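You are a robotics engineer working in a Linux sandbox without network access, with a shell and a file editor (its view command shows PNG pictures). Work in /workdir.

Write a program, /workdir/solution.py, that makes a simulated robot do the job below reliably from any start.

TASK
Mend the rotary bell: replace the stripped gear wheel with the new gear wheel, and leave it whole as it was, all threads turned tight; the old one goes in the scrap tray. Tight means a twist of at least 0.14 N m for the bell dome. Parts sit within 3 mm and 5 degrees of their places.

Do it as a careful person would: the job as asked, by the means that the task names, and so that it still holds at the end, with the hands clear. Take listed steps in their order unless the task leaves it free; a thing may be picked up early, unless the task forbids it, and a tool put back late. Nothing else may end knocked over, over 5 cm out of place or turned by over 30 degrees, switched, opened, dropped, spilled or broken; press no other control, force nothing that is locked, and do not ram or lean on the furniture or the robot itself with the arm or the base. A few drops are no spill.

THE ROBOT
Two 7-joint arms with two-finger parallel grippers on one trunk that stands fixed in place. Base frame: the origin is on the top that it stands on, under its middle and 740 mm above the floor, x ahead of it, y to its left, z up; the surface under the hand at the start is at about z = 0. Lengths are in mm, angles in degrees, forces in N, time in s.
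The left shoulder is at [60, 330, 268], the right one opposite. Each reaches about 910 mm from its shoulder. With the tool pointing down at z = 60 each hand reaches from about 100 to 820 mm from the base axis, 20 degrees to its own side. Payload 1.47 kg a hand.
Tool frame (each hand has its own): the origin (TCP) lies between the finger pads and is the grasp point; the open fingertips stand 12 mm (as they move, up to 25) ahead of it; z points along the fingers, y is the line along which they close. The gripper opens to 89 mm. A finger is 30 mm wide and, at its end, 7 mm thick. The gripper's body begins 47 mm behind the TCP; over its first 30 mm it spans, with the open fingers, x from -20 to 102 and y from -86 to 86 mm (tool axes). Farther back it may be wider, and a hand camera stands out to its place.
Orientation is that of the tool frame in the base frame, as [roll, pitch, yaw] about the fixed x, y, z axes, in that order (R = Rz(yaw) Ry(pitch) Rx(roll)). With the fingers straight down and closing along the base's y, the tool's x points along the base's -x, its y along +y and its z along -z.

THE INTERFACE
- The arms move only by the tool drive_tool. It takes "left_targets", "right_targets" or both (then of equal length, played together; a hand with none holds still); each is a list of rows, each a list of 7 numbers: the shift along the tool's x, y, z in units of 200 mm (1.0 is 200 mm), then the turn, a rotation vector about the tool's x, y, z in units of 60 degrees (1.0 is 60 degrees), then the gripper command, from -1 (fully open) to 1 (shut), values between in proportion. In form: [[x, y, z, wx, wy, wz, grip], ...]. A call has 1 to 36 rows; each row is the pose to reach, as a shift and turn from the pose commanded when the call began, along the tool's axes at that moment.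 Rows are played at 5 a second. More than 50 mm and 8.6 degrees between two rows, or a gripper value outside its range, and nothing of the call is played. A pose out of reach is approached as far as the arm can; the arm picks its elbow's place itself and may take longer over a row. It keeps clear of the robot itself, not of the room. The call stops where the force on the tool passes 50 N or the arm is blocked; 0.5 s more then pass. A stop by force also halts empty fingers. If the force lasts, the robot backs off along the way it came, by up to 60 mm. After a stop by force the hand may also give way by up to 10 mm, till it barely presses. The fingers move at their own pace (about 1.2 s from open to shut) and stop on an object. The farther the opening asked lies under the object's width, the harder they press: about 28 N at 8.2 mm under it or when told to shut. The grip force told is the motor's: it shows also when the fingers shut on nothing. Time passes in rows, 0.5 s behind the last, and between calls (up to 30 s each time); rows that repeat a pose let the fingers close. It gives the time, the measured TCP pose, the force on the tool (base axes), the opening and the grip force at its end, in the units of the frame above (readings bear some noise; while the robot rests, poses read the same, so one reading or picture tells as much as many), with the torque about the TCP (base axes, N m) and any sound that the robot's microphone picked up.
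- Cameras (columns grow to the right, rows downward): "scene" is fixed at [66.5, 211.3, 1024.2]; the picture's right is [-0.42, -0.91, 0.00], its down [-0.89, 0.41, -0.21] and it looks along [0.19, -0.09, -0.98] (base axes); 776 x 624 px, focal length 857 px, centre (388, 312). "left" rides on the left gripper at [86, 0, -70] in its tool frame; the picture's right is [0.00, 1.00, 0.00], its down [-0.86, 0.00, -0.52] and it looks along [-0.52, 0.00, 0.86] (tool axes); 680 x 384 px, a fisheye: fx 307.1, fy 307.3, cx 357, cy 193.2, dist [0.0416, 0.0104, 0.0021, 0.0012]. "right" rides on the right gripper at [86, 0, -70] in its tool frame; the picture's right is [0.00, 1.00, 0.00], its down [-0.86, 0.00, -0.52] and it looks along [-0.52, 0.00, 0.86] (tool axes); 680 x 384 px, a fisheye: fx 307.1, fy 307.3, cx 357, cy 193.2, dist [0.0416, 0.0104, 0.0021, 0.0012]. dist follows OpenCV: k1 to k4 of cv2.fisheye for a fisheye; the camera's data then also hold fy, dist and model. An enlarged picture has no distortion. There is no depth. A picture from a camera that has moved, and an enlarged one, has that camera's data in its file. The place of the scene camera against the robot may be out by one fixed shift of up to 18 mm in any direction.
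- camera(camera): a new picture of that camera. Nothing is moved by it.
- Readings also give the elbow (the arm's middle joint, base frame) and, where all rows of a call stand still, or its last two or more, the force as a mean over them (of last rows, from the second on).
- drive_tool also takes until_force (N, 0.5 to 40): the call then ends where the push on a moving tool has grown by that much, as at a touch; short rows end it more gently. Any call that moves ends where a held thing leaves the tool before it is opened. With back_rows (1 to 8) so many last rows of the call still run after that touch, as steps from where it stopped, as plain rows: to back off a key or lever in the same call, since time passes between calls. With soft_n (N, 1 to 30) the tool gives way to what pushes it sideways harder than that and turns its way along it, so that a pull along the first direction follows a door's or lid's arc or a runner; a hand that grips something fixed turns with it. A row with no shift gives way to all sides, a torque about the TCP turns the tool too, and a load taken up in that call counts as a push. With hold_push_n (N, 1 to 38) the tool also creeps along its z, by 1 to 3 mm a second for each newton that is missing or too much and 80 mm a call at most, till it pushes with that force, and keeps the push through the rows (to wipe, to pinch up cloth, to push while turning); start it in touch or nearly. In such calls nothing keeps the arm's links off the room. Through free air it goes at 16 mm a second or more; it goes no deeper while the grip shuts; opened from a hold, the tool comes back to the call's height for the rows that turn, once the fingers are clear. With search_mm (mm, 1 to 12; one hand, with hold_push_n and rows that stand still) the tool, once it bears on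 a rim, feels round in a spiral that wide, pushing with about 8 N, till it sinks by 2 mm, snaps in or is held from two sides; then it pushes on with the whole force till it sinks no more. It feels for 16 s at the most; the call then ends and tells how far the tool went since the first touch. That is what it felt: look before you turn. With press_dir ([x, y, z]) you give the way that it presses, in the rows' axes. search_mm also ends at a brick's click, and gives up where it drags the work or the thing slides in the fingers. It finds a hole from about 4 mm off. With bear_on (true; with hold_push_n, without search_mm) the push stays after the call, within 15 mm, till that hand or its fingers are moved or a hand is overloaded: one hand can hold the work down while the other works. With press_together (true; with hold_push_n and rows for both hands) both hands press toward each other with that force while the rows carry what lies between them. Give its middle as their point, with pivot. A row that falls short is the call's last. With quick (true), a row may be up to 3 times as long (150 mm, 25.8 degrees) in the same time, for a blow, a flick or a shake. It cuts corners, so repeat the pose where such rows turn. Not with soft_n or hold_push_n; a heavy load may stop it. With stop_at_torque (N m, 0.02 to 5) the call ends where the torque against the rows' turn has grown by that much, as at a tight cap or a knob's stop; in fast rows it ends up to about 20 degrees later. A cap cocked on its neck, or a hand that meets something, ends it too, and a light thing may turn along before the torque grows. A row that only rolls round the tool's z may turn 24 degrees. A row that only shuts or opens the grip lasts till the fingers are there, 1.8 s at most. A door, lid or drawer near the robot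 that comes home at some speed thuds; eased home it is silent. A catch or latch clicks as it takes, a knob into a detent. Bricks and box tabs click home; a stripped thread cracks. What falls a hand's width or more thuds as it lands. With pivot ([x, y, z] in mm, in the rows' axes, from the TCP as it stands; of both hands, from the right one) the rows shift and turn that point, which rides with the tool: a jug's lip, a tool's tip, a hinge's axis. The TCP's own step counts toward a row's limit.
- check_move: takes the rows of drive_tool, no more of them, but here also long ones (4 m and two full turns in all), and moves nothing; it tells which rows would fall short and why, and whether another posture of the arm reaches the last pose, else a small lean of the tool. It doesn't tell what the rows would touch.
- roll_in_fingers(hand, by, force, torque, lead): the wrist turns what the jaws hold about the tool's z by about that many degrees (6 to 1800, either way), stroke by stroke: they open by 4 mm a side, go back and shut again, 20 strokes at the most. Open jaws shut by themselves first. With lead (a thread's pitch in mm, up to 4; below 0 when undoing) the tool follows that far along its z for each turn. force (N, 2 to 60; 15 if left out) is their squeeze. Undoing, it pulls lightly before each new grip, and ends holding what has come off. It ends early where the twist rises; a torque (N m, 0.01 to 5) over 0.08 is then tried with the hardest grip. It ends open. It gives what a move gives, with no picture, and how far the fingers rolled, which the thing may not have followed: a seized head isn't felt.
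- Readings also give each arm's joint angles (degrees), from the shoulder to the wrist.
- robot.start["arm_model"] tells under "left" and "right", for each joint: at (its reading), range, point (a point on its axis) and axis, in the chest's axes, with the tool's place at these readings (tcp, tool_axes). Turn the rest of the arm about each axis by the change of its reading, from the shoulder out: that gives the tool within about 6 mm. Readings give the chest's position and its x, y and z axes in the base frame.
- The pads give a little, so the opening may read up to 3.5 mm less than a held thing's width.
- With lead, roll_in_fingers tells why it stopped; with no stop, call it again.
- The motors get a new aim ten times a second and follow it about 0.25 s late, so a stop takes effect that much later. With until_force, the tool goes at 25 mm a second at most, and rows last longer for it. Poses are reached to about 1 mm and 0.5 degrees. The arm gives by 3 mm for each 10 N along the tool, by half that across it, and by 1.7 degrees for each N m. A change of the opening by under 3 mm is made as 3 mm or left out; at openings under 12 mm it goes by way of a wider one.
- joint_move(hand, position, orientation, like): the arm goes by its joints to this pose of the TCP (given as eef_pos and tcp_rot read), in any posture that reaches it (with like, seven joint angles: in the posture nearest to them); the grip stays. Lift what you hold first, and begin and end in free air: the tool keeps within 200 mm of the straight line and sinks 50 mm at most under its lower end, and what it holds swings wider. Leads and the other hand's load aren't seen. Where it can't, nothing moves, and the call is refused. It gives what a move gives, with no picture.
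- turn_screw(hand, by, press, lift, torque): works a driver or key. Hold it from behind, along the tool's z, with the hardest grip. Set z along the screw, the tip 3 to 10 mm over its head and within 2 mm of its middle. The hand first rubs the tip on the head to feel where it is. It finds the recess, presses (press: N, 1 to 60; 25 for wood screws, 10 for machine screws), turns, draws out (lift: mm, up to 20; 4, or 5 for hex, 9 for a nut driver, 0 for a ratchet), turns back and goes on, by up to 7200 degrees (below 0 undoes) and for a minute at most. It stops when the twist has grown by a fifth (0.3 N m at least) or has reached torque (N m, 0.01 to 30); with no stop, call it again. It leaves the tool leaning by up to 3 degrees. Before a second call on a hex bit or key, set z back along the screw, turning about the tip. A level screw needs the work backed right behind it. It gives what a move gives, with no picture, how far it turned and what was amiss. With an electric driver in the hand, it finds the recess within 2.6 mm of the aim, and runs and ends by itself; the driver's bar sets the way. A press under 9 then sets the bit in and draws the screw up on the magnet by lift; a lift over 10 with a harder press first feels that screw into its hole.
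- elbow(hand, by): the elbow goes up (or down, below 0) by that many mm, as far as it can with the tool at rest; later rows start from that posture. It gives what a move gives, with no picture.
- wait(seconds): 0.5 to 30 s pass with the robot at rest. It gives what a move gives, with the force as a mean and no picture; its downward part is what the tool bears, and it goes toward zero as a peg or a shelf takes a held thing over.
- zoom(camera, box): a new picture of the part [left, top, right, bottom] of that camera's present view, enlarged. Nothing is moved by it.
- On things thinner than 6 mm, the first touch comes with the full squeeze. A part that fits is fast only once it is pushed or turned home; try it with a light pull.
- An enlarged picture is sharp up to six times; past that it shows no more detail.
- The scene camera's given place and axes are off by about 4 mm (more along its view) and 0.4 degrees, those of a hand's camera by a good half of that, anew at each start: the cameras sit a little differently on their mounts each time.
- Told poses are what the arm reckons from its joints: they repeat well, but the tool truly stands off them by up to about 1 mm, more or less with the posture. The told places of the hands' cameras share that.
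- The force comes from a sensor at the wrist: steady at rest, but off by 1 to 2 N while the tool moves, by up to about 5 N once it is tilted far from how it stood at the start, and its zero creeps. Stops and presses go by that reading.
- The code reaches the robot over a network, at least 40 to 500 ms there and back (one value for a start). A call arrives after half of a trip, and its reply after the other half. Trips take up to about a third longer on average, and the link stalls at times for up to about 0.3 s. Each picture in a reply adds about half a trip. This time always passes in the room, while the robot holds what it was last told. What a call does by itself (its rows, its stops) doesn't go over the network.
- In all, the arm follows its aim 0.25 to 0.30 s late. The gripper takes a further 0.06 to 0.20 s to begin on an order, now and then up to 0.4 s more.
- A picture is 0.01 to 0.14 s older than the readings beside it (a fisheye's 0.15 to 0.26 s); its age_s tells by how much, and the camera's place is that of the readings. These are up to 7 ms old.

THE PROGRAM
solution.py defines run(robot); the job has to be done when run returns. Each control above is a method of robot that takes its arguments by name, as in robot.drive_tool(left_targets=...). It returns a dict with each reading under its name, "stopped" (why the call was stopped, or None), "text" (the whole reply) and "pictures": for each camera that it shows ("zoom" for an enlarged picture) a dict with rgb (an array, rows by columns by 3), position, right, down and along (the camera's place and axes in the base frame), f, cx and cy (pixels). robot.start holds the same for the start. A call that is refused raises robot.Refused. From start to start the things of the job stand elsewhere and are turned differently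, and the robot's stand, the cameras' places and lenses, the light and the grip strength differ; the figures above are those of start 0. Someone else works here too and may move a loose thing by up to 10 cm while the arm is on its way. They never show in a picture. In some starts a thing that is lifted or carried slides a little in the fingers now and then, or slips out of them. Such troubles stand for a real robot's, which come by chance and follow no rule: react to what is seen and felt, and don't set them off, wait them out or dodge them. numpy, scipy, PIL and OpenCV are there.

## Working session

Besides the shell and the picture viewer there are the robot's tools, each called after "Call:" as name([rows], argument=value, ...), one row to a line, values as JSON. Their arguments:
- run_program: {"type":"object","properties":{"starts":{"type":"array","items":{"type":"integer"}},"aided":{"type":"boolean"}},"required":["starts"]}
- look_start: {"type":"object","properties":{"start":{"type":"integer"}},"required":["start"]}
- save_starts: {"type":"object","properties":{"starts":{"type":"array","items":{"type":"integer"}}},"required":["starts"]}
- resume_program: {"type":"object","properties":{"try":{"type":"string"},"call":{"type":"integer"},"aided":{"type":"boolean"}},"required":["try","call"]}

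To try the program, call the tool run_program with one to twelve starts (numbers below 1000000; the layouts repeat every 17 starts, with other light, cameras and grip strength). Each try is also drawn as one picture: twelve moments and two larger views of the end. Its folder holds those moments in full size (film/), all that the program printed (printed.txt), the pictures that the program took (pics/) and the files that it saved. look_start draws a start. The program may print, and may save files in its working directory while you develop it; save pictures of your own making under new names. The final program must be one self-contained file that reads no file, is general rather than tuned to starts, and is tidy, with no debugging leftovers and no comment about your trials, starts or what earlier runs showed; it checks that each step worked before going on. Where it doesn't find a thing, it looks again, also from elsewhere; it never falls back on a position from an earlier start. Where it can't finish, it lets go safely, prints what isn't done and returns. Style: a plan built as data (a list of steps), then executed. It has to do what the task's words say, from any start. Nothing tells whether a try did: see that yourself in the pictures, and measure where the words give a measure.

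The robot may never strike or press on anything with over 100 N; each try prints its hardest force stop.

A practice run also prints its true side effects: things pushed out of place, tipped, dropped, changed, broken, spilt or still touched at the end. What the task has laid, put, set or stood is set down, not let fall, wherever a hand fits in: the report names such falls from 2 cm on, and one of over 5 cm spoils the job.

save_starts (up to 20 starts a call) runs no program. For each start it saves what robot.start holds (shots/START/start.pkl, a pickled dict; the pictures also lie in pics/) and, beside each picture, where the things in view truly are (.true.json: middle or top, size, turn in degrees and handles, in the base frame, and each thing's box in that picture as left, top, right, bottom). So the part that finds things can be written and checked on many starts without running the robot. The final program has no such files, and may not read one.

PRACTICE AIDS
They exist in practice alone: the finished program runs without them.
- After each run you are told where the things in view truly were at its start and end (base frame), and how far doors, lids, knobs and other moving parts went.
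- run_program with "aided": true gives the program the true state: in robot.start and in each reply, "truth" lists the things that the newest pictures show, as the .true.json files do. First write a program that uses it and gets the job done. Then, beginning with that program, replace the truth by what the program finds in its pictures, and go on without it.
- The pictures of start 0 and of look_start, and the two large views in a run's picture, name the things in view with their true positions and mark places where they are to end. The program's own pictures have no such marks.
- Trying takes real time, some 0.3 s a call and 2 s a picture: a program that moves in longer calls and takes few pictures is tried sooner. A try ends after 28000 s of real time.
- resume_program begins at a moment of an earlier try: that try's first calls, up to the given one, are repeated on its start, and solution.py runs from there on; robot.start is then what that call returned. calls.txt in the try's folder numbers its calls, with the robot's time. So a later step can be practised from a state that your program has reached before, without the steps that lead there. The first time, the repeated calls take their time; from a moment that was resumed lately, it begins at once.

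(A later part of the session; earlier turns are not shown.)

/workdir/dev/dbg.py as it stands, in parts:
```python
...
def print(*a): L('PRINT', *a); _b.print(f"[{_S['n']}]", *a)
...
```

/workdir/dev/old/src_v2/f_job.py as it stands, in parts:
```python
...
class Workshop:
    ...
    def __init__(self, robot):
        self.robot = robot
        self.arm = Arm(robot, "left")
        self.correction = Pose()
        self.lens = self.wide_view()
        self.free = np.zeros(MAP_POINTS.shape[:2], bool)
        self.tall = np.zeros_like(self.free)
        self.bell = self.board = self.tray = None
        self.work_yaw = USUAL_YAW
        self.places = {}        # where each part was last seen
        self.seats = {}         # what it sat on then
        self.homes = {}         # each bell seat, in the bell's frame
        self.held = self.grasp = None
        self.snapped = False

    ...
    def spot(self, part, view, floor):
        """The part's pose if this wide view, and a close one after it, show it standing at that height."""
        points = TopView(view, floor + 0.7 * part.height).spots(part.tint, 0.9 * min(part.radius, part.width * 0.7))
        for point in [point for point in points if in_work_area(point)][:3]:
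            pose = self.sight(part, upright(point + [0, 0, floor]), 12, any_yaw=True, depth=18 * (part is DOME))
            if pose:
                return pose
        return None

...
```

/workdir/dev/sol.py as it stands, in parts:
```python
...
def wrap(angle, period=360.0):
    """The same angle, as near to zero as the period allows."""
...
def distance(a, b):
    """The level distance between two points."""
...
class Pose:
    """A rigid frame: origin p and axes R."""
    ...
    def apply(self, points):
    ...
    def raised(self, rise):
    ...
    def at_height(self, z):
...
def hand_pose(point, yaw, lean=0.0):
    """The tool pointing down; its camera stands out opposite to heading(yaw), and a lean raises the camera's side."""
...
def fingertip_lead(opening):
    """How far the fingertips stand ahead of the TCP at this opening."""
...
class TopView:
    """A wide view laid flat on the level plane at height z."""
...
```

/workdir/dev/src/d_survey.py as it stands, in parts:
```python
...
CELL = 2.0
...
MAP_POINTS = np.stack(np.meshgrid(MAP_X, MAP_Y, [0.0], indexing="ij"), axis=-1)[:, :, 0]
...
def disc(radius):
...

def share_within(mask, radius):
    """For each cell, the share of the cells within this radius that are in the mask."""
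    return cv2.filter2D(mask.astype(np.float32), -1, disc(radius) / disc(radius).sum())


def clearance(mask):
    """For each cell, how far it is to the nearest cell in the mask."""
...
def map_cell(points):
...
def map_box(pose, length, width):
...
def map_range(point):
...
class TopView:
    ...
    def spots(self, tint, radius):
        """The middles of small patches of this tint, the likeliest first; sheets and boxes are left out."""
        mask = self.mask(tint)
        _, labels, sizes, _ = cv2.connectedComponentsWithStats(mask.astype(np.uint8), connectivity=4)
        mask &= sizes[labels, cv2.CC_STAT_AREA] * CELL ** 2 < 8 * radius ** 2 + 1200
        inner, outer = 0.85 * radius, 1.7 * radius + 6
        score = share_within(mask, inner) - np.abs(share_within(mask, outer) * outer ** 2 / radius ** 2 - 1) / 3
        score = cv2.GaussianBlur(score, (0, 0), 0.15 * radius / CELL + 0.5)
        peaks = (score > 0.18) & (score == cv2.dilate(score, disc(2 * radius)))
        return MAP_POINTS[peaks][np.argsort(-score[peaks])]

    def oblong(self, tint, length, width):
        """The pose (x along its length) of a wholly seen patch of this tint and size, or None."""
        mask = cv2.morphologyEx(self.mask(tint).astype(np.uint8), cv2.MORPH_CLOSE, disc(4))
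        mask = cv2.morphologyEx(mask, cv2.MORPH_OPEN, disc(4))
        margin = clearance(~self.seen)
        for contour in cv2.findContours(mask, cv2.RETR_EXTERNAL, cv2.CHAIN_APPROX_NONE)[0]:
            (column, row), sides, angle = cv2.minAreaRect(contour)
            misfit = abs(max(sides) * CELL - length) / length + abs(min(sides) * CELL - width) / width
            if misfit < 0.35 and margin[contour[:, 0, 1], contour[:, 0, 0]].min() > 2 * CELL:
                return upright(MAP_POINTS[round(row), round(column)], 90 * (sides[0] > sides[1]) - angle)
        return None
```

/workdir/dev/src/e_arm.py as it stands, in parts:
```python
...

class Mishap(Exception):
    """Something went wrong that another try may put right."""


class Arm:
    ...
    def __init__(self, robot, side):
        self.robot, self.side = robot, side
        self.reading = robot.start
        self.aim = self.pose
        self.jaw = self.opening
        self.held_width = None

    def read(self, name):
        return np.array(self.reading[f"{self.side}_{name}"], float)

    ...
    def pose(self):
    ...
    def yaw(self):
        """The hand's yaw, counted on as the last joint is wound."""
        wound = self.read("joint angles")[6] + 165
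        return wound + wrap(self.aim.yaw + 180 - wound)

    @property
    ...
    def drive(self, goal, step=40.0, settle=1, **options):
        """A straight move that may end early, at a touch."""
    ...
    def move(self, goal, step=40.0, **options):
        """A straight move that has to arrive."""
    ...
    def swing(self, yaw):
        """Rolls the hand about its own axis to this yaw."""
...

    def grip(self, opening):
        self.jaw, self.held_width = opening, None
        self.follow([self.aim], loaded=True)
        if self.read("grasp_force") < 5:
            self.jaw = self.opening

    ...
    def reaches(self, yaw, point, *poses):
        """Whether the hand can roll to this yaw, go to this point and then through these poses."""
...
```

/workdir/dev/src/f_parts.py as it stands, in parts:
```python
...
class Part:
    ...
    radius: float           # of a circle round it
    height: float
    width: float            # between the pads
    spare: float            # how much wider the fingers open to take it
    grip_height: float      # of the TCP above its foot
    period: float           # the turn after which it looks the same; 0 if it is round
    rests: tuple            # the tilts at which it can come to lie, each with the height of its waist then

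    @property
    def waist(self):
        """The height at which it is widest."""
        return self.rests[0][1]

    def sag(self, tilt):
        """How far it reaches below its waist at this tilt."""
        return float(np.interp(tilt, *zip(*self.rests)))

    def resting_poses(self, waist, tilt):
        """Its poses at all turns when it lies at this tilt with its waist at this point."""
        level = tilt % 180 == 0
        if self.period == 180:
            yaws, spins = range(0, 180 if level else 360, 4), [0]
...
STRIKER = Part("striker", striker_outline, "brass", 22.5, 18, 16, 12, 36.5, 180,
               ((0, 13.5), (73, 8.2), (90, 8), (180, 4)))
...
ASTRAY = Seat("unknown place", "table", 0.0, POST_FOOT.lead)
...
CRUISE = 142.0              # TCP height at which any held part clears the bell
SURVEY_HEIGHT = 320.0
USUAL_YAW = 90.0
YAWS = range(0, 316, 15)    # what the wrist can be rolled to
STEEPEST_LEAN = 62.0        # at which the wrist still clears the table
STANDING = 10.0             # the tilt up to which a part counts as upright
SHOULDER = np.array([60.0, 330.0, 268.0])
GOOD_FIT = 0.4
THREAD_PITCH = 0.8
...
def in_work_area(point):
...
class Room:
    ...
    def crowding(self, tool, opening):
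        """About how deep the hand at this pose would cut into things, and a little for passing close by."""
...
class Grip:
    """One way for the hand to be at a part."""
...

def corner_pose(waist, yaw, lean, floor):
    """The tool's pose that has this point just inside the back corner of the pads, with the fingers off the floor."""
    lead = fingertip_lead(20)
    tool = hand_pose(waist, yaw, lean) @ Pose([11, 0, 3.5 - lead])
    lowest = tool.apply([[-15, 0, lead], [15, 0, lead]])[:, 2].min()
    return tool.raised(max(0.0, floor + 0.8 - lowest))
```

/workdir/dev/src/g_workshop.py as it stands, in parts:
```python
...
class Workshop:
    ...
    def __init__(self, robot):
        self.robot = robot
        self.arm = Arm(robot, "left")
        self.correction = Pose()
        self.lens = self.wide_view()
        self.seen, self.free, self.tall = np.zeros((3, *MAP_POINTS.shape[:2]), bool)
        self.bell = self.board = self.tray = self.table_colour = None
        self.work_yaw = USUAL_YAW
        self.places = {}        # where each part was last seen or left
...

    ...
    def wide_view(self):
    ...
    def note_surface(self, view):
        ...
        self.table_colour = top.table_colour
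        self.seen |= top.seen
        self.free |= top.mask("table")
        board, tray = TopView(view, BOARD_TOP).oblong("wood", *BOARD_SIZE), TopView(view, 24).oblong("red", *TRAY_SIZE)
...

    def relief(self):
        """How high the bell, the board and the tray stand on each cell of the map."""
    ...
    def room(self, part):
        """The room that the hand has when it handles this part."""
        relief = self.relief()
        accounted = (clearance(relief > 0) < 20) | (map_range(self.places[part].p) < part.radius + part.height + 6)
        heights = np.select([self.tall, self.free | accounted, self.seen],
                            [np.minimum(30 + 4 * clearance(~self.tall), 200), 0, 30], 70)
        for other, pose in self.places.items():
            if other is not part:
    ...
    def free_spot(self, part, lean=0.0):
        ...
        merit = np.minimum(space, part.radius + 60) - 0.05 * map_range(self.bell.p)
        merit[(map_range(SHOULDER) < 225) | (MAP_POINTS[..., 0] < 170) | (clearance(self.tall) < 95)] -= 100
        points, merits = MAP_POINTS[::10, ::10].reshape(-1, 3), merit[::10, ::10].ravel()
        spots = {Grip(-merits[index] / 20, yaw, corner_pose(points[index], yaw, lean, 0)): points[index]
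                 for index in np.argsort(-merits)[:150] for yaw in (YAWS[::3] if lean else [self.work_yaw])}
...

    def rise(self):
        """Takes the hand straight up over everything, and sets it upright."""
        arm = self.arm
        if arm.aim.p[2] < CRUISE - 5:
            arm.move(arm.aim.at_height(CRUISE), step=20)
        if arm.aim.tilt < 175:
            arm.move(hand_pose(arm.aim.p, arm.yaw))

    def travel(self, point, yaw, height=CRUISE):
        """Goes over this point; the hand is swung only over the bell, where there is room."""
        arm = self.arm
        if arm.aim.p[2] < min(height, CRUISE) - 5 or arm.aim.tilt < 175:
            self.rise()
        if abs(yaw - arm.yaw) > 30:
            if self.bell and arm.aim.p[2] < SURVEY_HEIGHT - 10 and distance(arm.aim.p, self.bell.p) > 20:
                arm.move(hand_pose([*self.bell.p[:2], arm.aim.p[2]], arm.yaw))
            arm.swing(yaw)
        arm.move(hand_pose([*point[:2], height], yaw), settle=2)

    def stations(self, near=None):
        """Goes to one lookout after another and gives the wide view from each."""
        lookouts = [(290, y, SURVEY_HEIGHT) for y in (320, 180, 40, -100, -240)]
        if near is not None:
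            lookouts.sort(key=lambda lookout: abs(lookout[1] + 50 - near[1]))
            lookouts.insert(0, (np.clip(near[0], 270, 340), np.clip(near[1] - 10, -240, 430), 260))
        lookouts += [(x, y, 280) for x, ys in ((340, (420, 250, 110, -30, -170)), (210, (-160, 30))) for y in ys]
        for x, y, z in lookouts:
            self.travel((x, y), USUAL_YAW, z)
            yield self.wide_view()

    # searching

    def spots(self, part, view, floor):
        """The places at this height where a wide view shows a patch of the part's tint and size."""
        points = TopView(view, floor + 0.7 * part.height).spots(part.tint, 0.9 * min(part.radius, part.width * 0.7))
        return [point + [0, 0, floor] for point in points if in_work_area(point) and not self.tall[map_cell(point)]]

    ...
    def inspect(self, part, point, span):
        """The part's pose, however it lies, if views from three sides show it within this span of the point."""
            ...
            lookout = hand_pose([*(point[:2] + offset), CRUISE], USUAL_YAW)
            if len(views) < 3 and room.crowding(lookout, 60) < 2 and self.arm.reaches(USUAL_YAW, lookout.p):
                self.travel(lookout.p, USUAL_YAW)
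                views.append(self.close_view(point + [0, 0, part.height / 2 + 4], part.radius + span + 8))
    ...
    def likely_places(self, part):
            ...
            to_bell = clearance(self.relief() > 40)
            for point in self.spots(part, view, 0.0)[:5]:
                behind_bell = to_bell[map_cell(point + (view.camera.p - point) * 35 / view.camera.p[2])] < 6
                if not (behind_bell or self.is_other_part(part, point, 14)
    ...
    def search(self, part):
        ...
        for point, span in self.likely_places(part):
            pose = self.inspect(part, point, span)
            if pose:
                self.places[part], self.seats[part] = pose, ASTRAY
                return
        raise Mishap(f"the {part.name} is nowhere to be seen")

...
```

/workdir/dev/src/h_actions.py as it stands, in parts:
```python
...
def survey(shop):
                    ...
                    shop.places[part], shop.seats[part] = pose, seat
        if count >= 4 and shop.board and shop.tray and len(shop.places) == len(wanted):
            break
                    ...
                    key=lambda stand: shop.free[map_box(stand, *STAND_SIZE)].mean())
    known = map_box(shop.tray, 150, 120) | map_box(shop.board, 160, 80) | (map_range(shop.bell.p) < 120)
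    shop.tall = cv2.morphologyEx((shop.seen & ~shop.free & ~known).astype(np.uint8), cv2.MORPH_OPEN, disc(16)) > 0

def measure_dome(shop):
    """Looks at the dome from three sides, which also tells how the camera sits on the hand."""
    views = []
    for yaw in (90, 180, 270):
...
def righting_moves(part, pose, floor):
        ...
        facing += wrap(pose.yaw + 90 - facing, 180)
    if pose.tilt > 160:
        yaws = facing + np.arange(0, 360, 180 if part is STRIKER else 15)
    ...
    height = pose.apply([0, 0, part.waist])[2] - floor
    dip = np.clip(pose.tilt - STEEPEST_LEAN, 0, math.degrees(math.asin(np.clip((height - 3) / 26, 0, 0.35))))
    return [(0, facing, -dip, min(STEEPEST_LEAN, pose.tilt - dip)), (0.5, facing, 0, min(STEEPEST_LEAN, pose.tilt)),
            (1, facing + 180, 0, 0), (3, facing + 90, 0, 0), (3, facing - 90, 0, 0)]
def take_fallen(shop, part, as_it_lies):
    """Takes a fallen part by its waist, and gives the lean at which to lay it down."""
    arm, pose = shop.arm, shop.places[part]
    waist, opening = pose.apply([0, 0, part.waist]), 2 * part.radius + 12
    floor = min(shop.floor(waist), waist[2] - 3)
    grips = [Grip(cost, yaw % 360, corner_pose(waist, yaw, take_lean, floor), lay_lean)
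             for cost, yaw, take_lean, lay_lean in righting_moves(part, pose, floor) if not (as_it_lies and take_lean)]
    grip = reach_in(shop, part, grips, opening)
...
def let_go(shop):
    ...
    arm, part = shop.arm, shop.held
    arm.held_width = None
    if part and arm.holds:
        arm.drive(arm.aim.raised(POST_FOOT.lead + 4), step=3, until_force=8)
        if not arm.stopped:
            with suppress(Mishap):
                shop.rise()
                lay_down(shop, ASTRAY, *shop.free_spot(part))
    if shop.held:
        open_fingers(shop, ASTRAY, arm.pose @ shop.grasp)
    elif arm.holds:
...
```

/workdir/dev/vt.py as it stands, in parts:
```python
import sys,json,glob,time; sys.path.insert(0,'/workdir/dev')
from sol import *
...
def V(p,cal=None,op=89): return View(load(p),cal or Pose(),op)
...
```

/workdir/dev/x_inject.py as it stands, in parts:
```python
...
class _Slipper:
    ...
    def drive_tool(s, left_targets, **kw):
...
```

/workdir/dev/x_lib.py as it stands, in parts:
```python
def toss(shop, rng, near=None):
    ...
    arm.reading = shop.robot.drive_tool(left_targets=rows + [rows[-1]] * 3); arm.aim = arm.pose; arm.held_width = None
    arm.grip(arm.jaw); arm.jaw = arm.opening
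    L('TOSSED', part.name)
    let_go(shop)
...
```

```bash
cd /workdir; cat > solution.py <<'E'
def run(robot):
    def show(tag, r): print(tag, r['t'], r['left_eef_pos'], r['left_tcp_rot'], r['left_joint angles'], r['left_elbow'], r['stopped'])
    r = robot.drive_tool(left_targets=[[0,0,-0.2*k,0,0,0,-0.35] for k in (1,2,3,4,4.5)]); show('up', r)
    r = robot.joint_move(hand='left', position=[290,180,320], orientation=[180,0,-90], like=[-54.7, -35.1, 41.2, 128.1, 22.6, 80.4, -75]); show('jm', r); print(r['text'][-300:])
E
```

```text
(no output)
```

Call:
resume_program(try="031_start1", call=402)

```text
start 1: the program ran to its end; ended at 719 s after 2 calls; force stops 0; side effects: none; picture: runs/033_start1/film.png
truly, at the start (base frame, mm): new gear wheel middle [408.0, 33.0, 6.0], turned -35.0 degrees; bell dome middle [318.0, 170.0, 74.0], turned -90.0 degrees; bell scrap top [207.0, 149.0, 4.0], turned 43.0 degrees; thumb lever middle [296.0, 186.0, 56.0], turned to -0.0 degrees (shut 0.0, open 24.0); blue plug middle [387.0, -138.0, 6.0], turned 90.0 degrees; scrap tray middle [207.0, 149.0, 13.0], turned 43.0 degrees; blue lead middle [288.0, -170.0, 3.0]; bell parts board middle [388.0, 340.0, 10.0], turned -90.0 degrees; blue plug middle [387.0, -202.0, 6.0], turned 90.0 degrees; bell leaflet middle [605.0, 295.0, 133.0], turned -90.0 degrees; black plug middle [387.0, -248.0, 6.0], turned 90.0 degrees
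truly, at the end (base frame, mm): new gear wheel middle [200.0, -15.0, 6.0], turned 113.0 degrees; bell striker middle [388.0, 382.0, 19.0], turned -90.0 degrees; retaining collar middle [387.0, 329.0, 14.0], turned -66.0 degrees; bell dome middle [300.0, 1.0, 14.0], turned 78.0 degrees; stripped gear wheel middle [208.0, 148.0, 10.0], turned -59.0 degrees; bell scrap top [207.0, 149.0, 4.0], turned 43.0 degrees; thumb lever middle [296.0, 186.0, 56.0], turned to -0.0 degrees (shut 0.0, open 24.0); scrap tray middle [207.0, 149.0, 13.0], turned 43.0 degrees; bell parts board middle [388.0, 339.0, 10.0], turned -90.0 degrees; white plug middle [387.0, -357.0, 6.0], turned 90.0 degrees; black lead middle [288.0, -280.0, 3.0]; black plug middle [387.0, -312.0, 6.0], turned 90.0 degrees; bell leaflet middle [605.0, 295.0, 133.0], turned -90.0 degrees; black plug middle [387.0, -248.0, 6.0], turned 90.0 degrees
truly, parts that move: thumb lever turns from 0 (shut) to 24 (open) degrees: -0 at the start, -0 to -0 on the way, -0 at the end
up 712.6 [260.1, 44.7, 321.6] [-180.0, -0.8, -89.9] [168.7, -41.5, -73.7, 101.2, 140.4, -91.3, -171.6] [249.0, 317.0, 496.9] None
jm 718.4 [290.0, 180.0, 319.6] [-179.9, -0.1, -90.0] [-37.4, -62.8, 38.8, 133.3, 34.8, 101.0, -99.6] [-112.0, 156.9, 438.1] None
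 [0.1, 0.7, -0.4]
right_ft_torque: [-0.09, 0.01, 0.0]
right_opening: 88.8
right_grasp_force: 0.0
right_joint angles: [49.5, -75.9, -37.2, 128.7, -41.0, 116.7, -162.4]
right_elbow: [-94.0, -559.0, 380.0]
chest position: [0.1, 0.0, 268.0]
chest axes: [[1.0, 0.0, 0.0], [0.0, 1.0, 0.0], [0.0, 0.0, 1.0]]
```

```bash
cd /workdir; cat > dev/ed.py <<'E'
def sub(f, a, b):
    p='/workdir/dev/src/'+f; s=open(p).read(); assert s.count(a)==1,(f,a[:60],s.count(a)); open(p,'w').write(s.replace(a,b))
def between(f, a, b, new):
    p='/workdir/dev/src/'+f; s=open(p).read(); i=s.index(a); j=s.index(b,i) if b else len(s); open(p,'w').write(s[:i]+new+s[j:])
E
python3 - <<'E'
import sys; sys.path.insert(0,'/workdir/dev')
from ed import *
# survey helpers
sub('d_survey.py','''def share_within(''','''def bulk(mask, radius):
    """The mask without whatever is too narrow for a disc of this radius."""
    return cv2.morphologyEx(mask.astype(np.uint8), cv2.MORPH_OPEN, disc(radius)) > 0


def share_within(''')
sub('d_survey.py','''        mask &= sizes[labels, cv2.CC_STAT_AREA] * CELL ** 2 < 8 * radius ** 2 + 1200
''','''        large = sizes[labels, cv2.CC_STAT_AREA] * CELL ** 2 > 8 * radius ** 2 + 1200
        mask &= ~(large & bulk(~self.mask("table"), 2 * radius + 6))
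''')
sub('d_survey.py','''        mask = cv2.morphologyEx(self.mask(tint).astype(np.uint8), cv2.MORPH_CLOSE, disc(4))
        mask = cv2.morphologyEx(mask, cv2.MORPH_OPEN, disc(4))
''','''        mask = bulk(~bulk(~self.mask(tint), 4), 4).astype(np.uint8)
''')
# arm
sub('e_arm.py','''        self.held_width = None

    def read''','''        self.held_width = None
        self.posture = self.read("joint angles")[:6]

    def read''')
sub('e_arm.py','''        wound = self.read("joint angles")[6] + 165
        return wound + wrap(self.aim.yaw + 180 - wound)
''','''        wound = self.read("joint angles")[6] + WRIST_ZERO
        return wound + wrap(self.aim.yaw + 180 - wound)

    @property
    def contorted(self):
        return np.abs(self.read("joint angles")[:6] - self.posture).max() > 120
''')
sub('e_arm.py','''class Mishap(Exception):''','''WRIST_ZERO = 165.0          # about the hand's yaw when the last joint is at zero


class Mishap(Exception):''')
sub('e_arm.py','''    def grip(self, opening):''','''    def unwind(self, point, yaw):
        """Goes by the joints to this point, in the posture that the arm began with."""
        self.reading = self.robot.joint_move(hand=self.side, position=list(point), orientation=[180, 0, yaw - 180],
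                                             like=[*self.posture.tolist(), yaw - WRIST_ZERO])
        self.aim = self.pose

    def grip(self, opening):''')
# parts
between('f_parts.py','def corner_pose',None,'''def corner_pose(point, yaw, lean, floor, inset):
    """The tool's pose that has this point so far inside the back corner of the pads, with the fingers off the floor."""
    lead = fingertip_lead(20)
    tool = hand_pose(point, yaw, lean) @ Pose([15 - inset, 0, inset - lead])
    lowest = tool.apply([[-15, 0, lead], [15, 0, lead]])[:, 2].min()
    return tool.raised(max(0.0, floor + 0.8 - lowest))


''')
sub('f_parts.py','''    def sag(self, tilt):''','''    @property
    def inset(self):
        """How deep its waist can be between the pads if a leaning hand is to stand it on the table."""
        return float(np.clip(0.6 * self.waist - 0.5, 3.7, 7.0))

    def sag(self, tilt):''')
sub('f_parts.py','''SURVEY_HEIGHT = 320.0
''','''SURVEY_HEIGHT = 320.0
LOOKOUTS = [(290.0, y, SURVEY_HEIGHT) for y in (320.0, 180.0, 40.0, -100.0, -240.0)]
MORE_LOOKOUTS = [(x, y, 280) for x, ys in ((340, (420, 250, 110, -30, -170)), (210, (-160, 30))) for y in ys]
''')
# workshop
sub('g_workshop.py','''        self.seen, self.free, self.tall = np.zeros((3, *MAP_POINTS.shape[:2]), bool)
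''','''        self.free = np.zeros(MAP_POINTS.shape[:2], bool)
''')
sub('g_workshop.py','''        self.seen |= top.seen
''','')
sub('g_workshop.py','''    def relief(self):''','''    def tall(self):
        """The cells that are under or behind something large and unknown, or that have not been seen."""
        known = map_box(self.tray, 150, 120) | map_box(self.board, 160, 80) | (map_range(self.bell.p) < 120)
        return bulk(~self.free & ~known, 16)

    def headway(self, point):
        """How far this point is from anything that may be tall."""
        return clearance(self.tall())[map_cell(point)]

    def relief(self):''')
sub('g_workshop.py','''        relief = self.relief()
        accounted''','''        relief, tall = self.relief(), self.tall()
        accounted''')
sub('g_workshop.py','''        heights = np.select([self.tall, self.free | accounted, self.seen],
                            [np.minimum(30 + 4 * clearance(~self.tall), 200), 0, 30], 70)
''','''        heights = np.select([tall, self.free | accounted], [np.minimum(30 + 4 * clearance(~tall), 200), 0], 30)
''')
sub('g_workshop.py','(clearance(self.tall) < 95)','(self.headway(MAP_POINTS) < 95)')
sub('g_workshop.py','corner_pose(points[index], yaw, lean, 0))','corner_pose(points[index], yaw, lean, 0, part.inset))')
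between('g_workshop.py','    def rise(self):','    # searching','''    def rise(self):
        """Takes the hand straight up over everything, sets it upright and, if it is empty, the arm to rights."""
        arm = self.arm
        if arm.aim.p[2] < CRUISE - 5:
            arm.move(arm.aim.at_height(CRUISE), step=20)
        if arm.aim.tilt < 175:
            arm.drive(hand_pose(arm.aim.p, arm.yaw))
        if arm.contorted and not self.held:
            arm.drive(arm.aim.at_height(SURVEY_HEIGHT))
            arm.unwind(LOOKOUTS[1], USUAL_YAW)

    def travel(self, point, yaw, height=CRUISE):
        """Goes over this point, feeling its way near tall things; the hand is swung only over the bell."""
        arm = self.arm
        if arm.aim.p[2] < min(height, CRUISE) - 5 or arm.aim.tilt < 175:
            self.rise()
        if abs(yaw - arm.yaw) > 30:
            if self.bell and arm.aim.p[2] < SURVEY_HEIGHT - 10 and distance(arm.aim.p, self.bell.p) > 20:
                arm.move(hand_pose([*self.bell.p[:2], arm.aim.p[2]], arm.yaw))
            arm.swing(yaw)
        guard = {"until_force": 6} if height < 250 and self.headway(point) < 70 else {}
        arm.move(hand_pose([*point[:2], height], yaw), settle=2, **guard)

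    def stations(self, near=None):
        """Goes to one lookout after another and gives the wide view from each."""
        lookouts = LOOKOUTS
        if near is not None:
            lookouts = [(np.clip(near[0], 270, 340), np.clip(near[1] - 10, -240, 430), 260),
                        *sorted(LOOKOUTS, key=lambda lookout: abs(lookout[1] + 50 - near[1]))]
        for x, y, z in lookouts + MORE_LOOKOUTS:
            self.travel((x, y), USUAL_YAW, z)
            yield self.wide_view()

''')
sub('g_workshop.py',' if in_work_area(point) and not self.tall[map_cell(point)]]',' if in_work_area(point)]')
sub('g_workshop.py','''            if len(views) < 3 and room.crowding(lookout, 60) < 2 and self.arm.reaches(USUAL_YAW, lookout.p):
''','''            if (len(views) < 3 and self.headway(lookout.p) > 30 and room.crowding(lookout, 60) < 2
                    and self.arm.reaches(USUAL_YAW, lookout.p)):
''')
sub('g_workshop.py','''            for point in self.spots(part, view, 0.0)[:5]:
''','''            for point in [point for point in self.spots(part, view, 0.0) if self.headway(point) > 0][:5]:
''')
sub('g_workshop.py','''            pose = self.inspect(part, point, span)
            if pose:
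                self.places[part], self.seats[part] = pose, ASTRAY
                return
''','''            with suppress(Mishap):
                if pose := self.inspect(part, point, span):
                    self.places[part], self.seats[part] = pose, ASTRAY
                    return
''')
# actions
sub('h_actions.py','if count >= 4 and','if count >= len(LOOKOUTS) and')
between('h_actions.py','    known = map_box(shop.tray','\n\ndef measure_dome','')
sub('h_actions.py','''    dip = np.clip(pose.tilt - STEEPEST_LEAN, 0, math.degrees(math.asin(np.clip((height - 3) / 26, 0, 0.35))))
''','''    steepest_dip = math.degrees(math.asin(np.clip((height + 0.7 - part.inset) / 26, 0, 0.35)))
    dip = np.clip(pose.tilt - STEEPEST_LEAN, 0, steepest_dip)
''')
sub('h_actions.py','''    waist, opening = pose.apply([0, 0, part.waist]), 2 * part.radius + 12
    floor = min(shop.floor(waist), waist[2] - 3)
    grips = [Grip(cost, yaw % 360, corner_pose(waist, yaw, take_lean, floor), lay_lean)
''','''    hold, opening = pose.apply([0, 0, part.waist]), 2 * part.radius + 12
    floor = min(shop.floor(hold), hold[2] - 3)
    if part is STRIKER and pose.tilt > UPSIDE_DOWN:
        hold, floor, opening = pose.apply([0, 0, 3]), hold[2] + 3, 24
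    grips = [Grip(cost, yaw % 360, corner_pose(hold, yaw, take_lean, floor, part.inset), lay_lean)
''')
sub('h_actions.py','"""Takes a fallen part by its waist, and gives','"""Takes a fallen part by its waist, an upturned striker by its pinion, and gives')
sub('h_actions.py','if pose.tilt > 160:','if pose.tilt > UPSIDE_DOWN:')
sub('f_parts.py','''STANDING = 10.0             # the tilt up to which a part counts as upright
''','''STANDING = 10.0             # the tilt up to which a part counts as upright
UPSIDE_DOWN = 160.0
''')
sub('h_actions.py','''    arm.held_width = None
    if part and arm.holds:''','''    arm.grip(arm.jaw)
    if part and arm.holds:''')
E
dev/build.sh dev/dbg.py dev/x_inject.py; cat dev/t_spots.py | head -50; python3 --version
```

```text
from t_drops import *
import re
OLD=dict(TINTS); NEW={"table": ((0.0, 0.0), 0.11), "pale": ((0.22, -0.22), 0.12), "wood": ((0.41, -0.52), 0.17),
         "red": ((1.2, -0.22), 0.45), "brass": ((0.44, -1.03), 0.33), "brown": ((0.48, -0.58), 0.2)}
def rank(part,v,floor,c):
    top=TopView(v,floor+0.7*part.height)
    if not top.seen[map_range(c)<part.radius+4].all(): return None
    pts=[p for p in top.spots(part.tint,0.9*min(part.radius,part.width*0.7)) if in_work_area(p)]
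    d=[distance(p,c) for p in pts]
    k=[i for i,x in enumerate(d) if x<16]
    return f'{k[0]}/{len(pts)}:{d[k[0]]:.0f}' if k else f'X/{len(pts)}'
P={'retaining collar':COLLAR,'bell striker':STRIKER,'stripped gear wheel':OLD_GEAR,'new gear wheel':NEW_GEAR,'bell dome':DOME}
if sys.argv[1]=='s':
  for r in sorted(glob.glob('/workdir/runs/02[3578]_start*')):
    log=open(r+'/log.txt').read(); T={}
    for m in re.finditer(r'TRUTH (.*?) \[(.*?)\] (\S+) (\S+)',log): T.setdefault(m[1],np.array(eval(m[2])))
    n=len(re.findall(r'survey>stations>wide_view',log))
    vs=[V(p) for p in sorted(glob.glob(r+'/pics/*_left.png'))[2:2+n]]; out=r[-9:]
    for tints in (OLD,):
        sol.TINTS.update(tints); out+=' ||'
        for part,name,fl in ((DOME,'bell dome',60),(NEW_GEAR,'new gear wheel',0)):
            out+=' '+part.name[:1]+' '+' '.join(filter(None,(rank(part,v,fl,T[name]) for v in vs)))
        out+=' B'+' '.join(f"{distance(b.p,T['bell parts board']):.0f}" for v in vs for b in [TopView(v,10).oblong('wood',*BOARD_SIZE)] if b)
        out+=' T'+' '.join(f"{distance(b.p,T['scrap tray']):.0f}" for v in vs for b in [TopView(v,24).oblong('red',*TRAY_SIZE)] if b)
    print(out)
else:
  for d in drops()[::2]:
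    t=d['truth']; part=P[t['name']]; c=np.array(t['centre'])
    ps=[p for p in sorted(glob.glob(d['run']+'/pics/*_left.png')) if int(p.split('/')[-1][:3])<int(d['pic'].split('/')[-1][:3])]
    i=int(ps[-1].split('/')[-1][:3]); ps=[p for p in ps if int(p.split('/')[-1][:3])>=i-3]
    vs=[V(p,Pose(*d['correction']),50) for p in ps]; out=f"{t['name'][:10]} {t['tilt']} {c}"
    for tints in (OLD,):
        sol.TINTS.update(tints); out+=' || '+' '.join(filter(None,(rank(part,v,0,c) for v in vs)))
    print(out)
Python 3.13.15
```

```bash
cd /workdir/dev; (python3 t_spots.py s 2>&1 | cut -c1-150) ; python3 t_spots.py d 2>&1 | cut -c1-110 | awk '{ if ($0 ~ /X\//) print; else n++ } END {print n, "ok"}'; ls ../runs/031_start5/pics/*left.png | tail -12 | xargs -n1 basename | tr '\n' ' '
```

```text
3_start10 || b 0/1:3 n 0/3:2 0/3:1 B3 T2 2
3_start11 || b 0/2:3 n 1/4:2 B0 T2
3_start12 || b 0/2:0 n 1/4:1 0/2:3 B0 T2
3_start13 || b 0/1:4 0/2:9 0/1:4 0/1:4 0/2:9 0/1:4 0/1:4 0/2:9 0/1:4 0/1:4 0/2:9 0/1:4 0/1:4 0/2:9 0/1:4 n 0/2:3 0/6:4 0/4:3 1/4:1 0/2:3 0/6:4 1/4:3 0
23_start2 || b 0/3:3 n 1/3:2 B4 T11
23_start3 || b 0/3:4 n 0/5:1 B6 T4
23_start4 || b 0/2:0 n 0/3:3 B3 T3
23_start5 || b 0/2:2 n 0/5:0 B2 T6
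23_start6 || b 0/3:4 n 0/3:2 B3 T5
23_start7 || b 0/2:4 n 1/4:4 0/1:4 B6 T5
23_start8 || b 0/1:6 n 0/2:4 0/2:5 B6 T5 5
23_start9 || b 0/1:3 n 0/2:2 0/3:2 B3 T3 9
_start101 || b 0/3:8 0/1:4 n 0/4:8 0/7:6 0/4:6 B4 T5
_start102 || b 0/1:2 n 0/3:1 B4 T2
_start103 || b 0/1:2 n 0/3:4 0/1:2 B4 T7
_start104 || b 0/1:0 n 1/5:2 B0 T8
_start105 || b 0/1:0 n 0/4:1 B4 T0
_start106 || b 0/2:3 n 1/4:4 B2 T3
_start107 || b 0/1:4 n 0/5:3 B3 T5
_start108 || b 0/2:3 n 0/1:2 B0 T1
_start109 || b 0/2:4 n 1/4:2 0/1:4 B4 T5
_start110 || b 0/1:2 n 0/3:4 B4 T4
_start111 || b 0/2:4 n 0/2:3 B4 T3
5_start16 || b 0/3:4 n 1/3:2 1/4:4 B T3
7_start16 || b 0/2:4 n 1/3:2 0/2:4 B2 T1
27_start3 || b 0/2:7 n 0/3:3 1/3:1 B6 T6
28_start0 || b 0/1:3 0/2:3 n 1/6:3 0/3:3 B0 2 T2
retaining  0 [324.  52.  12.] || X/0
bell dome 63 [332.  71.  62.] || X/1
bell dome 59 [329. 169.  63.] || X/1
retaining  0 [327.  26.  59.] || X/1
bell dome 63 [332.  20.  62.] || X/2
23 ok
022_left.png 028_left.png 118_left.png 278_left.png 325_left.png 327_left.png 329_left.png 331_left.png 347_left.png 349_left.png 351_left.png 353_left.png 
```

```bash
cd /workdir/dev; cat > /tmp/t.py <<'E'
import sys; sys.path.insert(0,'/workdir/dev')
from t_drops import *
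for n in (325,327,329,331):
    v=V(f'/workdir/runs/031_start5/pics/{n}_left.png',Pose(),60)
    print(np.round(v.camera.p),[tuple(p[:2].astype(int).tolist()) for p in TopView(v,7.7).spots('pale',9.4) if in_work_area(p)])
E
python3 /tmp/t.py; python3 - <<'E'
from PIL import Image
Image.open('/workdir/runs/031_start5/pics/325_left.png').resize((1020,576)).save('/tmp/m.png')
E
```

```text
[ 339. -115.  331.] [(434, -24), (260, 28), (230, 104), (262, 58), (278, 106)]
[ 291. -186.  390.] [(266, 32), (432, -24), (264, 82)]
[290. -46. 390.] [(266, 144), (434, -24), (266, 16), (266, 44)]
[ 290. -326.  391.] [(528, -236), (418, -316), (418, -232), (526, -264), (502, -254)]
```

View /tmp/m.png

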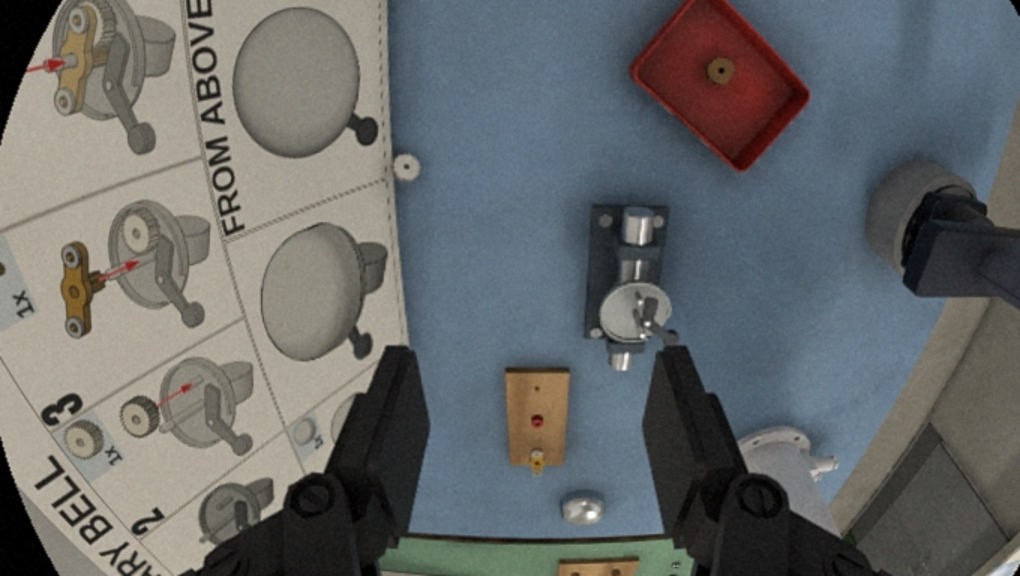

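Call:
run_program(starts=[4,5,7,8,9,10], aided=true)

```text
start 4: the program ran to its end; ended at 1233 s after 592 calls; force stops 0; side effects: none; picture: runs/034_start4/film.png
truly, at the start (base frame, mm): new gear wheel middle [224.0, 12.0, 6.0], turned -27.0 degrees; bell dome middle [318.0, 20.0, 74.0], turned -90.0 degrees; bell scrap top [393.0, -22.0, 4.0], turned -85.0 degrees; bell leaflet middle [577.0, 124.0, 133.0], turned -92.0 degrees; bell parts board middle [388.0, 190.0, 10.0], turned -90.0 degrees; thumb lever middle [296.0, 36.0, 56.0], turned to -0.0 degrees (shut 0.0, open 24.0); blue plug middle [387.0, -288.0, 6.0], turned 90.0 degrees; scrap tray middle [393.0, -22.0, 13.0], turned -85.0 degrees; blue lead middle [288.0, -320.0, 3.0]; blue plug middle [387.0, -352.0, 6.0], turned 90.0 degrees; black plug middle [387.0, -398.0, 6.0], turned 90.0 degrees; pedal ball race middle [328.0, 550.0, 23.0], turned -90.0 degrees; black lead middle [288.0, -430.0, 3.0]; pedal ball race middle [265.0, 543.0, 23.0], turned -90.0 degrees; black plug middle [387.0, -462.0, 6.0], turned 90.0 degrees
truly, at the end (base frame, mm): new gear wheel middle [318.0, 5.0, 61.0], turned -7.0 degrees; bell striker middle [318.0, 20.0, 64.0], turned -90.0 degrees; retaining collar middle [318.0, 20.0, 75.0], turned -64.0 degrees; bell dome middle [199.0, -80.0, 14.0], turned 80.0 degrees; stripped gear wheel middle [392.0, -22.0, 10.0], turned -52.0 degrees; bell scrap top [393.0, -22.0, 4.0], turned -85.0 degrees; thumb lever middle [296.0, 36.0, 56.0], turned to -0.0 degrees (shut 0.0, open 24.0); scrap tray middle [393.0, -22.0, 13.0], turned -85.0 degrees; blue lead middle [288.0, -320.0, 3.0]; blue plug middle [387.0, -288.0, 6.0], turned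 90.0 degrees; black lead middle [288.0, -430.0, 3.0]; bell parts board middle [389.0, 189.0, 10.0], turned -90.0 degrees; white plug middle [387.0, -507.0, 6.0], turned 90.0 degrees; black plug middle [387.0, -462.0, 6.0], turned 90.0 degrees; black plug middle [387.0, -398.0, 6.0], turned 90.0 degrees; blue plug middle [387.0, -352.0, 6.0], turned 90.0 degrees
truly, parts that move: thumb lever turns from 0 (shut) to 24 (open) degrees: -0 at the start, -0 to -0 on the way, -0 at the end
[118] put the collar on its peg: the part slipped out of the fingers
[171] put the striker on its peg: the part slipped out of the fingers
[232] put the stripped gear wheel in the scrap tray: the part slipped out of the fingers
[401] start the dome on its thread: the part slipped out of the fingers
[443] start the dome on its thread: the part slipped out of the fingers
[588] start the dome on its thread: the part slipped out of the fingers
[592] Not done: start the dome on its thread; turn the dome tight; take the hand clear
calls 592 t 1232.5

start 5: the program ran to its end; ended at 1512 s after 800 calls; force stops 0; side effects: none; picture: runs/034_start5/film.png
truly, at the start (base frame, mm): new gear wheel middle [340.0, -18.0, 6.0], turned 114.0 degrees; bell dome middle [268.0, 70.0, 74.0], turned -90.0 degrees; bell scrap top [213.0, -90.0, 4.0], turned 144.0 degrees; blue plug middle [337.0, -238.0, 6.0], turned 90.0 degrees; bell leaflet middle [546.0, 29.0, 133.0], turned -93.0 degrees; scrap tray middle [213.0, -90.0, 13.0], turned 144.0 degrees; blue plug middle [337.0, -302.0, 6.0], turned 90.0 degrees; bell parts board middle [338.0, 240.0, 10.0], turned -90.0 degrees; blue lead middle [238.0, -270.0, 3.0]; thumb lever middle [246.0, 86.0, 56.0], turned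 to -0.0 degrees (shut 0.0, open 24.0); black plug middle [337.0, -348.0, 6.0], turned 90.0 degrees; black plug middle [337.0, -412.0, 6.0], turned 90.0 degrees; black lead middle [238.0, -380.0, 3.0]; white plug middle [337.0, -457.0, 6.0], turned 90.0 degrees
truly, at the end (base frame, mm): new gear wheel middle [268.0, 55.0, 61.0], turned 90.0 degrees; bell striker middle [460.0, 340.0, 9.0], turned -90.0 degrees; retaining collar middle [339.0, 229.0, 14.0], turned -91.0 degrees; bell dome middle [280.0, 400.0, 14.0], turned -145.0 degrees; stripped gear wheel middle [214.0, -97.0, 10.0], turned -98.0 degrees; bell scrap top [213.0, -90.0, 4.0], turned 144.0 degrees; bell parts board middle [339.0, 239.0, 10.0], turned -90.0 degrees; bell leaflet middle [550.0, 29.0, 133.0], turned -94.0 degrees; pedal ball race middle [278.0, 600.0, 23.0], turned -90.0 degrees; white plug middle [337.0, -457.0, 6.0], turned 90.0 degrees; thumb lever middle [246.0, 86.0, 56.0], turned to -0.0 degrees (shut 0.0, open 24.0); black plug middle [337.0, -412.0, 6.0], turned 90.0 degrees; black lead middle [238.0, -380.0, 3.0]; black plug middle [337.0, -348.0, 6.0], turned 90.0 degrees; pedal reflector middle [278.0, 670.0, 40.0], turned -90.0 degrees; blue plug middle [337.0, -302.0, 6.0], turned 90.0 degrees
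truly, parts that move: thumb lever turns from 0 (shut) to 24 (open) degrees: -0 at the start, -0 to -0 on the way, -0 at the end
[80] unscrew the dome and set it aside: the part slipped out of the fingers
[219] put the stripped gear wheel in the scrap tray: the part slipped out of the fingers
[270] fit the new gear wheel: the part slipped out of the fingers
[291] fit the new gear wheel: the fingers did not close on the new gear wheel
[360] put the striker back: the part slipped out of the fingers
[592] put the striker back: the wrist did not turn
[798] put the striker back: the striker does not stand up
[800] Not done: put the striker back; put the collar back; snap the collar home; start the dome on its thread; turn the dome tight; take the hand clear
calls 800 t 1511.5

start 7: the program ran to its end; ended at 883 s after 463 calls; force stops 0; side effects: none; picture: runs/034_start7/film.png
truly, at the start (base frame, mm): new gear wheel middle [376.0, -73.0, 6.0], turned 9.0 degrees; bell dome middle [318.0, 20.0, 74.0], turned -90.0 degrees; bell scrap top [187.0, -157.0, 4.0], turned 50.0 degrees; bell leaflet middle [550.0, 69.0, 133.0], turned -93.0 degrees; bell parts board middle [388.0, 190.0, 10.0], turned -90.0 degrees; thumb lever middle [296.0, 36.0, 56.0], turned to -0.0 degrees (shut 0.0, open 24.0); blue plug middle [387.0, -288.0, 6.0], turned 90.0 degrees; scrap tray middle [187.0, -157.0, 13.0], turned 50.0 degrees; blue lead middle [288.0, -320.0, 3.0]; blue plug middle [387.0, -352.0, 6.0], turned 90.0 degrees; black plug middle [387.0, -398.0, 6.0], turned 90.0 degrees
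truly, at the end (base frame, mm): new gear wheel middle [318.0, 5.0, 61.0], turned 104.0 degrees; bell dome middle [318.0, 20.0, 74.0], turned 126.0 degrees; stripped gear wheel middle [185.0, -162.0, 10.0], turned -61.0 degrees; bell scrap top [187.0, -157.0, 4.0], turned 50.0 degrees; thumb lever middle [296.0, 36.0, 56.0], turned to -0.0 degrees (shut 0.0, open 24.0); bell leaflet middle [550.0, 69.0, 133.0], turned -93.0 degrees; bell parts board middle [389.0, 189.0, 10.0], turned -90.0 degrees; scrap tray middle [187.0, -157.0, 13.0], turned 50.0 degrees; black lead middle [287.0, -430.0, 3.0]; white plug middle [387.0, -507.0, 6.0], turned 90.0 degrees; black plug middle [387.0, -462.0, 6.0], turned 90.0 degrees; black plug middle [387.0, -398.0, 6.0], turned 90.0 degrees; blue lead middle [288.0, -320.0, 3.0]; blue plug middle [387.0, -352.0, 6.0], turned 90.0 degrees; blue plug middle [387.0, -288.0, 6.0], turned 90.0 degrees
truly, parts that move: thumb lever turns from 0 (shut) to 24 (open) degrees: -0 at the start, -0 to -0 on the way, -0 at the end
[79] unscrew the dome and set it aside: the part slipped out of the fingers
[191] put the striker on its peg: the part slipped out of the fingers
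[321] put the striker back: the part slipped out of the fingers
[463] The bell is mended.
calls 463 t 882.5

start 8: the program ran to its end; ended at 909 s after 398 calls; force stops 0; side effects: none; picture: runs/034_start8/film.png
truly, at the start (base frame, mm): new gear wheel middle [218.0, 23.0, 6.0], turned 6.0 degrees; bell dome middle [318.0, 120.0, 74.0], turned -90.0 degrees; bell scrap top [261.0, -98.0, 4.0], turned -61.0 degrees; thumb lever middle [296.0, 136.0, 56.0], turned to -0.0 degrees (shut 0.0, open 24.0); bell leaflet middle [576.0, 208.0, 133.0], turned -96.0 degrees; bell parts board middle [388.0, 290.0, 10.0], turned -90.0 degrees; blue plug middle [387.0, -188.0, 6.0], turned 90.0 degrees; scrap tray middle [261.0, -98.0, 13.0], turned -61.0 degrees; blue plug middle [387.0, -252.0, 6.0], turned 90.0 degrees; blue lead middle [288.0, -220.0, 3.0]; black plug middle [387.0, -298.0, 6.0], turned 90.0 degrees; black lead middle [287.0, -330.0, 3.0]; black plug middle [387.0, -362.0, 6.0], turned 90.0 degrees; white plug middle [387.0, -407.0, 6.0], turned 90.0 degrees
truly, at the end (base frame, mm): new gear wheel middle [218.0, 23.0, 6.0], turned 6.0 degrees; bell striker middle [318.0, 120.0, 64.0], turned -90.0 degrees; retaining collar middle [318.0, 120.0, 75.0], turned -90.0 degrees; bell dome middle [360.0, -60.0, 14.0], turned 95.0 degrees; stripped gear wheel middle [318.0, 105.0, 61.0], turned -90.0 degrees; bell scrap top [261.0, -98.0, 4.0], turned -61.0 degrees; scrap tray middle [261.0, -98.0, 13.0], turned -61.0 degrees; blue plug middle [387.0, -188.0, 6.0], turned 90.0 degrees; blue lead middle [288.0, -220.0, 3.0]; thumb lever middle [296.0, 136.0, 56.0], turned to -0.0 degrees (shut 0.0, open 24.0); blue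 plug middle [387.0, -252.0, 6.0], turned 90.0 degrees; black plug middle [387.0, -298.0, 6.0], turned 90.0 degrees; black lead middle [287.0, -330.0, 3.0]; black plug middle [387.0, -362.0, 6.0], turned 90.0 degrees; bell leaflet middle [576.0, 208.0, 133.0], turned -96.0 degrees; white plug middle [387.0, -407.0, 6.0], turned 90.0 degrees
truly, parts that move: thumb lever turns from 0 (shut) to 24 (open) degrees: -0 at the start, -0 to -0 on the way, -0 at the end
[76] unscrew the dome and set it aside: the part slipped out of the fingers
[309] unscrew the dome and set it aside: the bell dome does not stand up
[393] unscrew the dome and set it aside: the part slipped out of the fingers
[398] Not done: unscrew the dome and set it aside; measure the opened bell; put the collar on its peg; put the striker on its peg; measure the gear's pin; put the stripped gear wheel in the scrap tray; fit the new gear wheel; put the striker back; put the collar back; snap the collar home; start the dome on its thread; turn the dome tight; take the hand clear
calls 398 t 908.3

start 9: the program ran to its end; ended at 948 s after 562 calls; force stops 0; side effects: none; picture: runs/034_start9/film.png
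truly, at the start (base frame, mm): new gear wheel middle [330.0, -8.0, 6.0], turned 180.0 degrees; bell dome middle [318.0, 120.0, 74.0], turned -90.0 degrees; bell scrap top [409.0, 97.0, 4.0], turned 92.0 degrees; thumb lever middle [296.0, 136.0, 56.0], turned to -0.0 degrees (shut 0.0, open 24.0); scrap tray middle [409.0, 97.0, 13.0], turned 92.0 degrees; blue plug middle [387.0, -188.0, 6.0], turned 90.0 degrees; bell leaflet middle [613.0, 100.0, 133.0], turned -89.0 degrees; bell parts board middle [388.0, 290.0, 10.0], turned -90.0 degrees; blue plug middle [387.0, -252.0, 6.0], turned 90.0 degrees; blue lead middle [288.0, -220.0, 3.0]; black plug middle [387.0, -298.0, 6.0], turned 90.0 degrees; pedal ball race middle [328.0, 650.0, 23.0], turned -90.0 degrees; black lead middle [288.0, -330.0, 3.0]; black plug middle [387.0, -362.0, 6.0], turned 90.0 degrees; pedal ball race middle [265.0, 643.0, 23.0], turned -90.0 degrees; pedal reflector middle [328.0, 720.0, 40.0], turned -90.0 degrees
truly, at the end (base frame, mm): new gear wheel middle [318.0, 105.0, 61.0], turned -173.0 degrees; bell striker middle [318.0, 120.0, 64.0], turned 90.0 degrees; retaining collar middle [318.0, 120.0, 75.0], turned -92.0 degrees; bell dome middle [318.0, 120.0, 74.0], turned 139.0 degrees; stripped gear wheel middle [407.0, 96.0, 10.0], turned -1.0 degrees; bell scrap top [409.0, 97.0, 4.0], turned 92.0 degrees; thumb lever middle [296.0, 136.0, 56.0], turned to -0.0 degrees (shut 0.0, open 24.0); scrap tray middle [409.0, 97.0, 13.0], turned 92.0 degrees; bell parts board middle [388.0, 289.0, 10.0], turned -90.0 degrees; bell leaflet middle [613.0, 100.0, 133.0], turned -89.0 degrees; white plug middle [387.0, -407.0, 6.0], turned 90.0 degrees; black lead middle [288.0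, -330.0, 3.0]; black plug middle [387.0, -362.0, 6.0], turned 90.0 degrees; blue plug middle [387.0, -188.0, 6.0], turned 90.0 degrees; black plug middle [387.0, -298.0, 6.0], turned 90.0 degrees; blue lead middle [288.0, -220.0, 3.0]
truly, parts that move: thumb lever turns from 0 (shut) to 24 (open) degrees: -0 at the start, -0 to 4.2 on the way, -0 at the end
[78] unscrew the dome and set it aside: the part slipped out of the fingers
[284] put the striker back: the part slipped out of the fingers
[417] put the striker back: the part slipped out of the fingers
[562] The bell is mended.
calls 562 t 947.5

start 10: the program ran to its end; ended at 722 s after 444 calls; force stops 0; side effects: none; picture: runs/034_start10/film.png
truly, at the start (base frame, mm): new gear wheel middle [166.0, 13.0, 6.0], turned -169.0 degrees; bell dome middle [268.0, 120.0, 74.0], turned -90.0 degrees; bell scrap top [331.0, -14.0, 4.0], turned -32.0 degrees; scrap tray middle [331.0, -14.0, 13.0], turned -32.0 degrees; bell leaflet middle [556.0, 148.0, 133.0], turned -95.0 degrees; blue plug middle [337.0, -188.0, 6.0], turned 90.0 degrees; thumb lever middle [246.0, 136.0, 56.0], turned to -0.0 degrees (shut 0.0, open 24.0); bell parts board middle [338.0, 290.0, 10.0], turned -90.0 degrees; blue plug middle [337.0, -252.0, 6.0], turned 90.0 degrees; blue lead middle [238.0, -220.0, 3.0]; black plug middle [337.0, -298.0, 6.0], turned 90.0 degrees
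truly, at the end (base frame, mm): new gear wheel middle [268.0, 105.0, 61.0], turned -173.0 degrees; bell striker middle [268.0, 120.0, 64.0], turned -90.0 degrees; retaining collar middle [268.0, 120.0, 75.0], turned -96.0 degrees; bell dome middle [268.0, 120.0, 74.0], turned 46.0 degrees; stripped gear wheel middle [332.0, -12.0, 11.0], turned 1.0 degrees; bell scrap top [331.0, -14.0, 4.0], turned -32.0 degrees; thumb lever middle [246.0, 136.0, 56.0], turned to -0.0 degrees (shut 0.0, open 24.0); scrap tray middle [331.0, -14.0, 13.0], turned -32.0 degrees; bell parts board middle [336.0, 289.0, 10.0], turned -90.0 degrees; bell leaflet middle [556.0, 148.0, 133.0], turned -95.0 degrees; white plug middle [337.0, -407.0, 6.0], turned 90.0 degrees; black plug middle [337.0, -362.0, 6.0], turned 90.0 degrees; black lead middle [238.0, -330.0, 3.0]; blue plug middle [337.0, -188.0, 6.0], turned 90.0 degrees; black plug middle [337.0, -298.0, 6.0], turned 90.0 degrees; blue lead middle [238.0, -220.0, 3.0]
truly, parts that move: thumb lever turns from 0 (shut) to 24 (open) degrees: -0 at the start, -0 to -0 on the way, -0 at the end
[180] put the stripped gear wheel in the scrap tray: the part slipped out of the fingers
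[341] put the collar back: the part slipped out of the fingers
[444] The bell is mended.
calls 444 t 721.9
```

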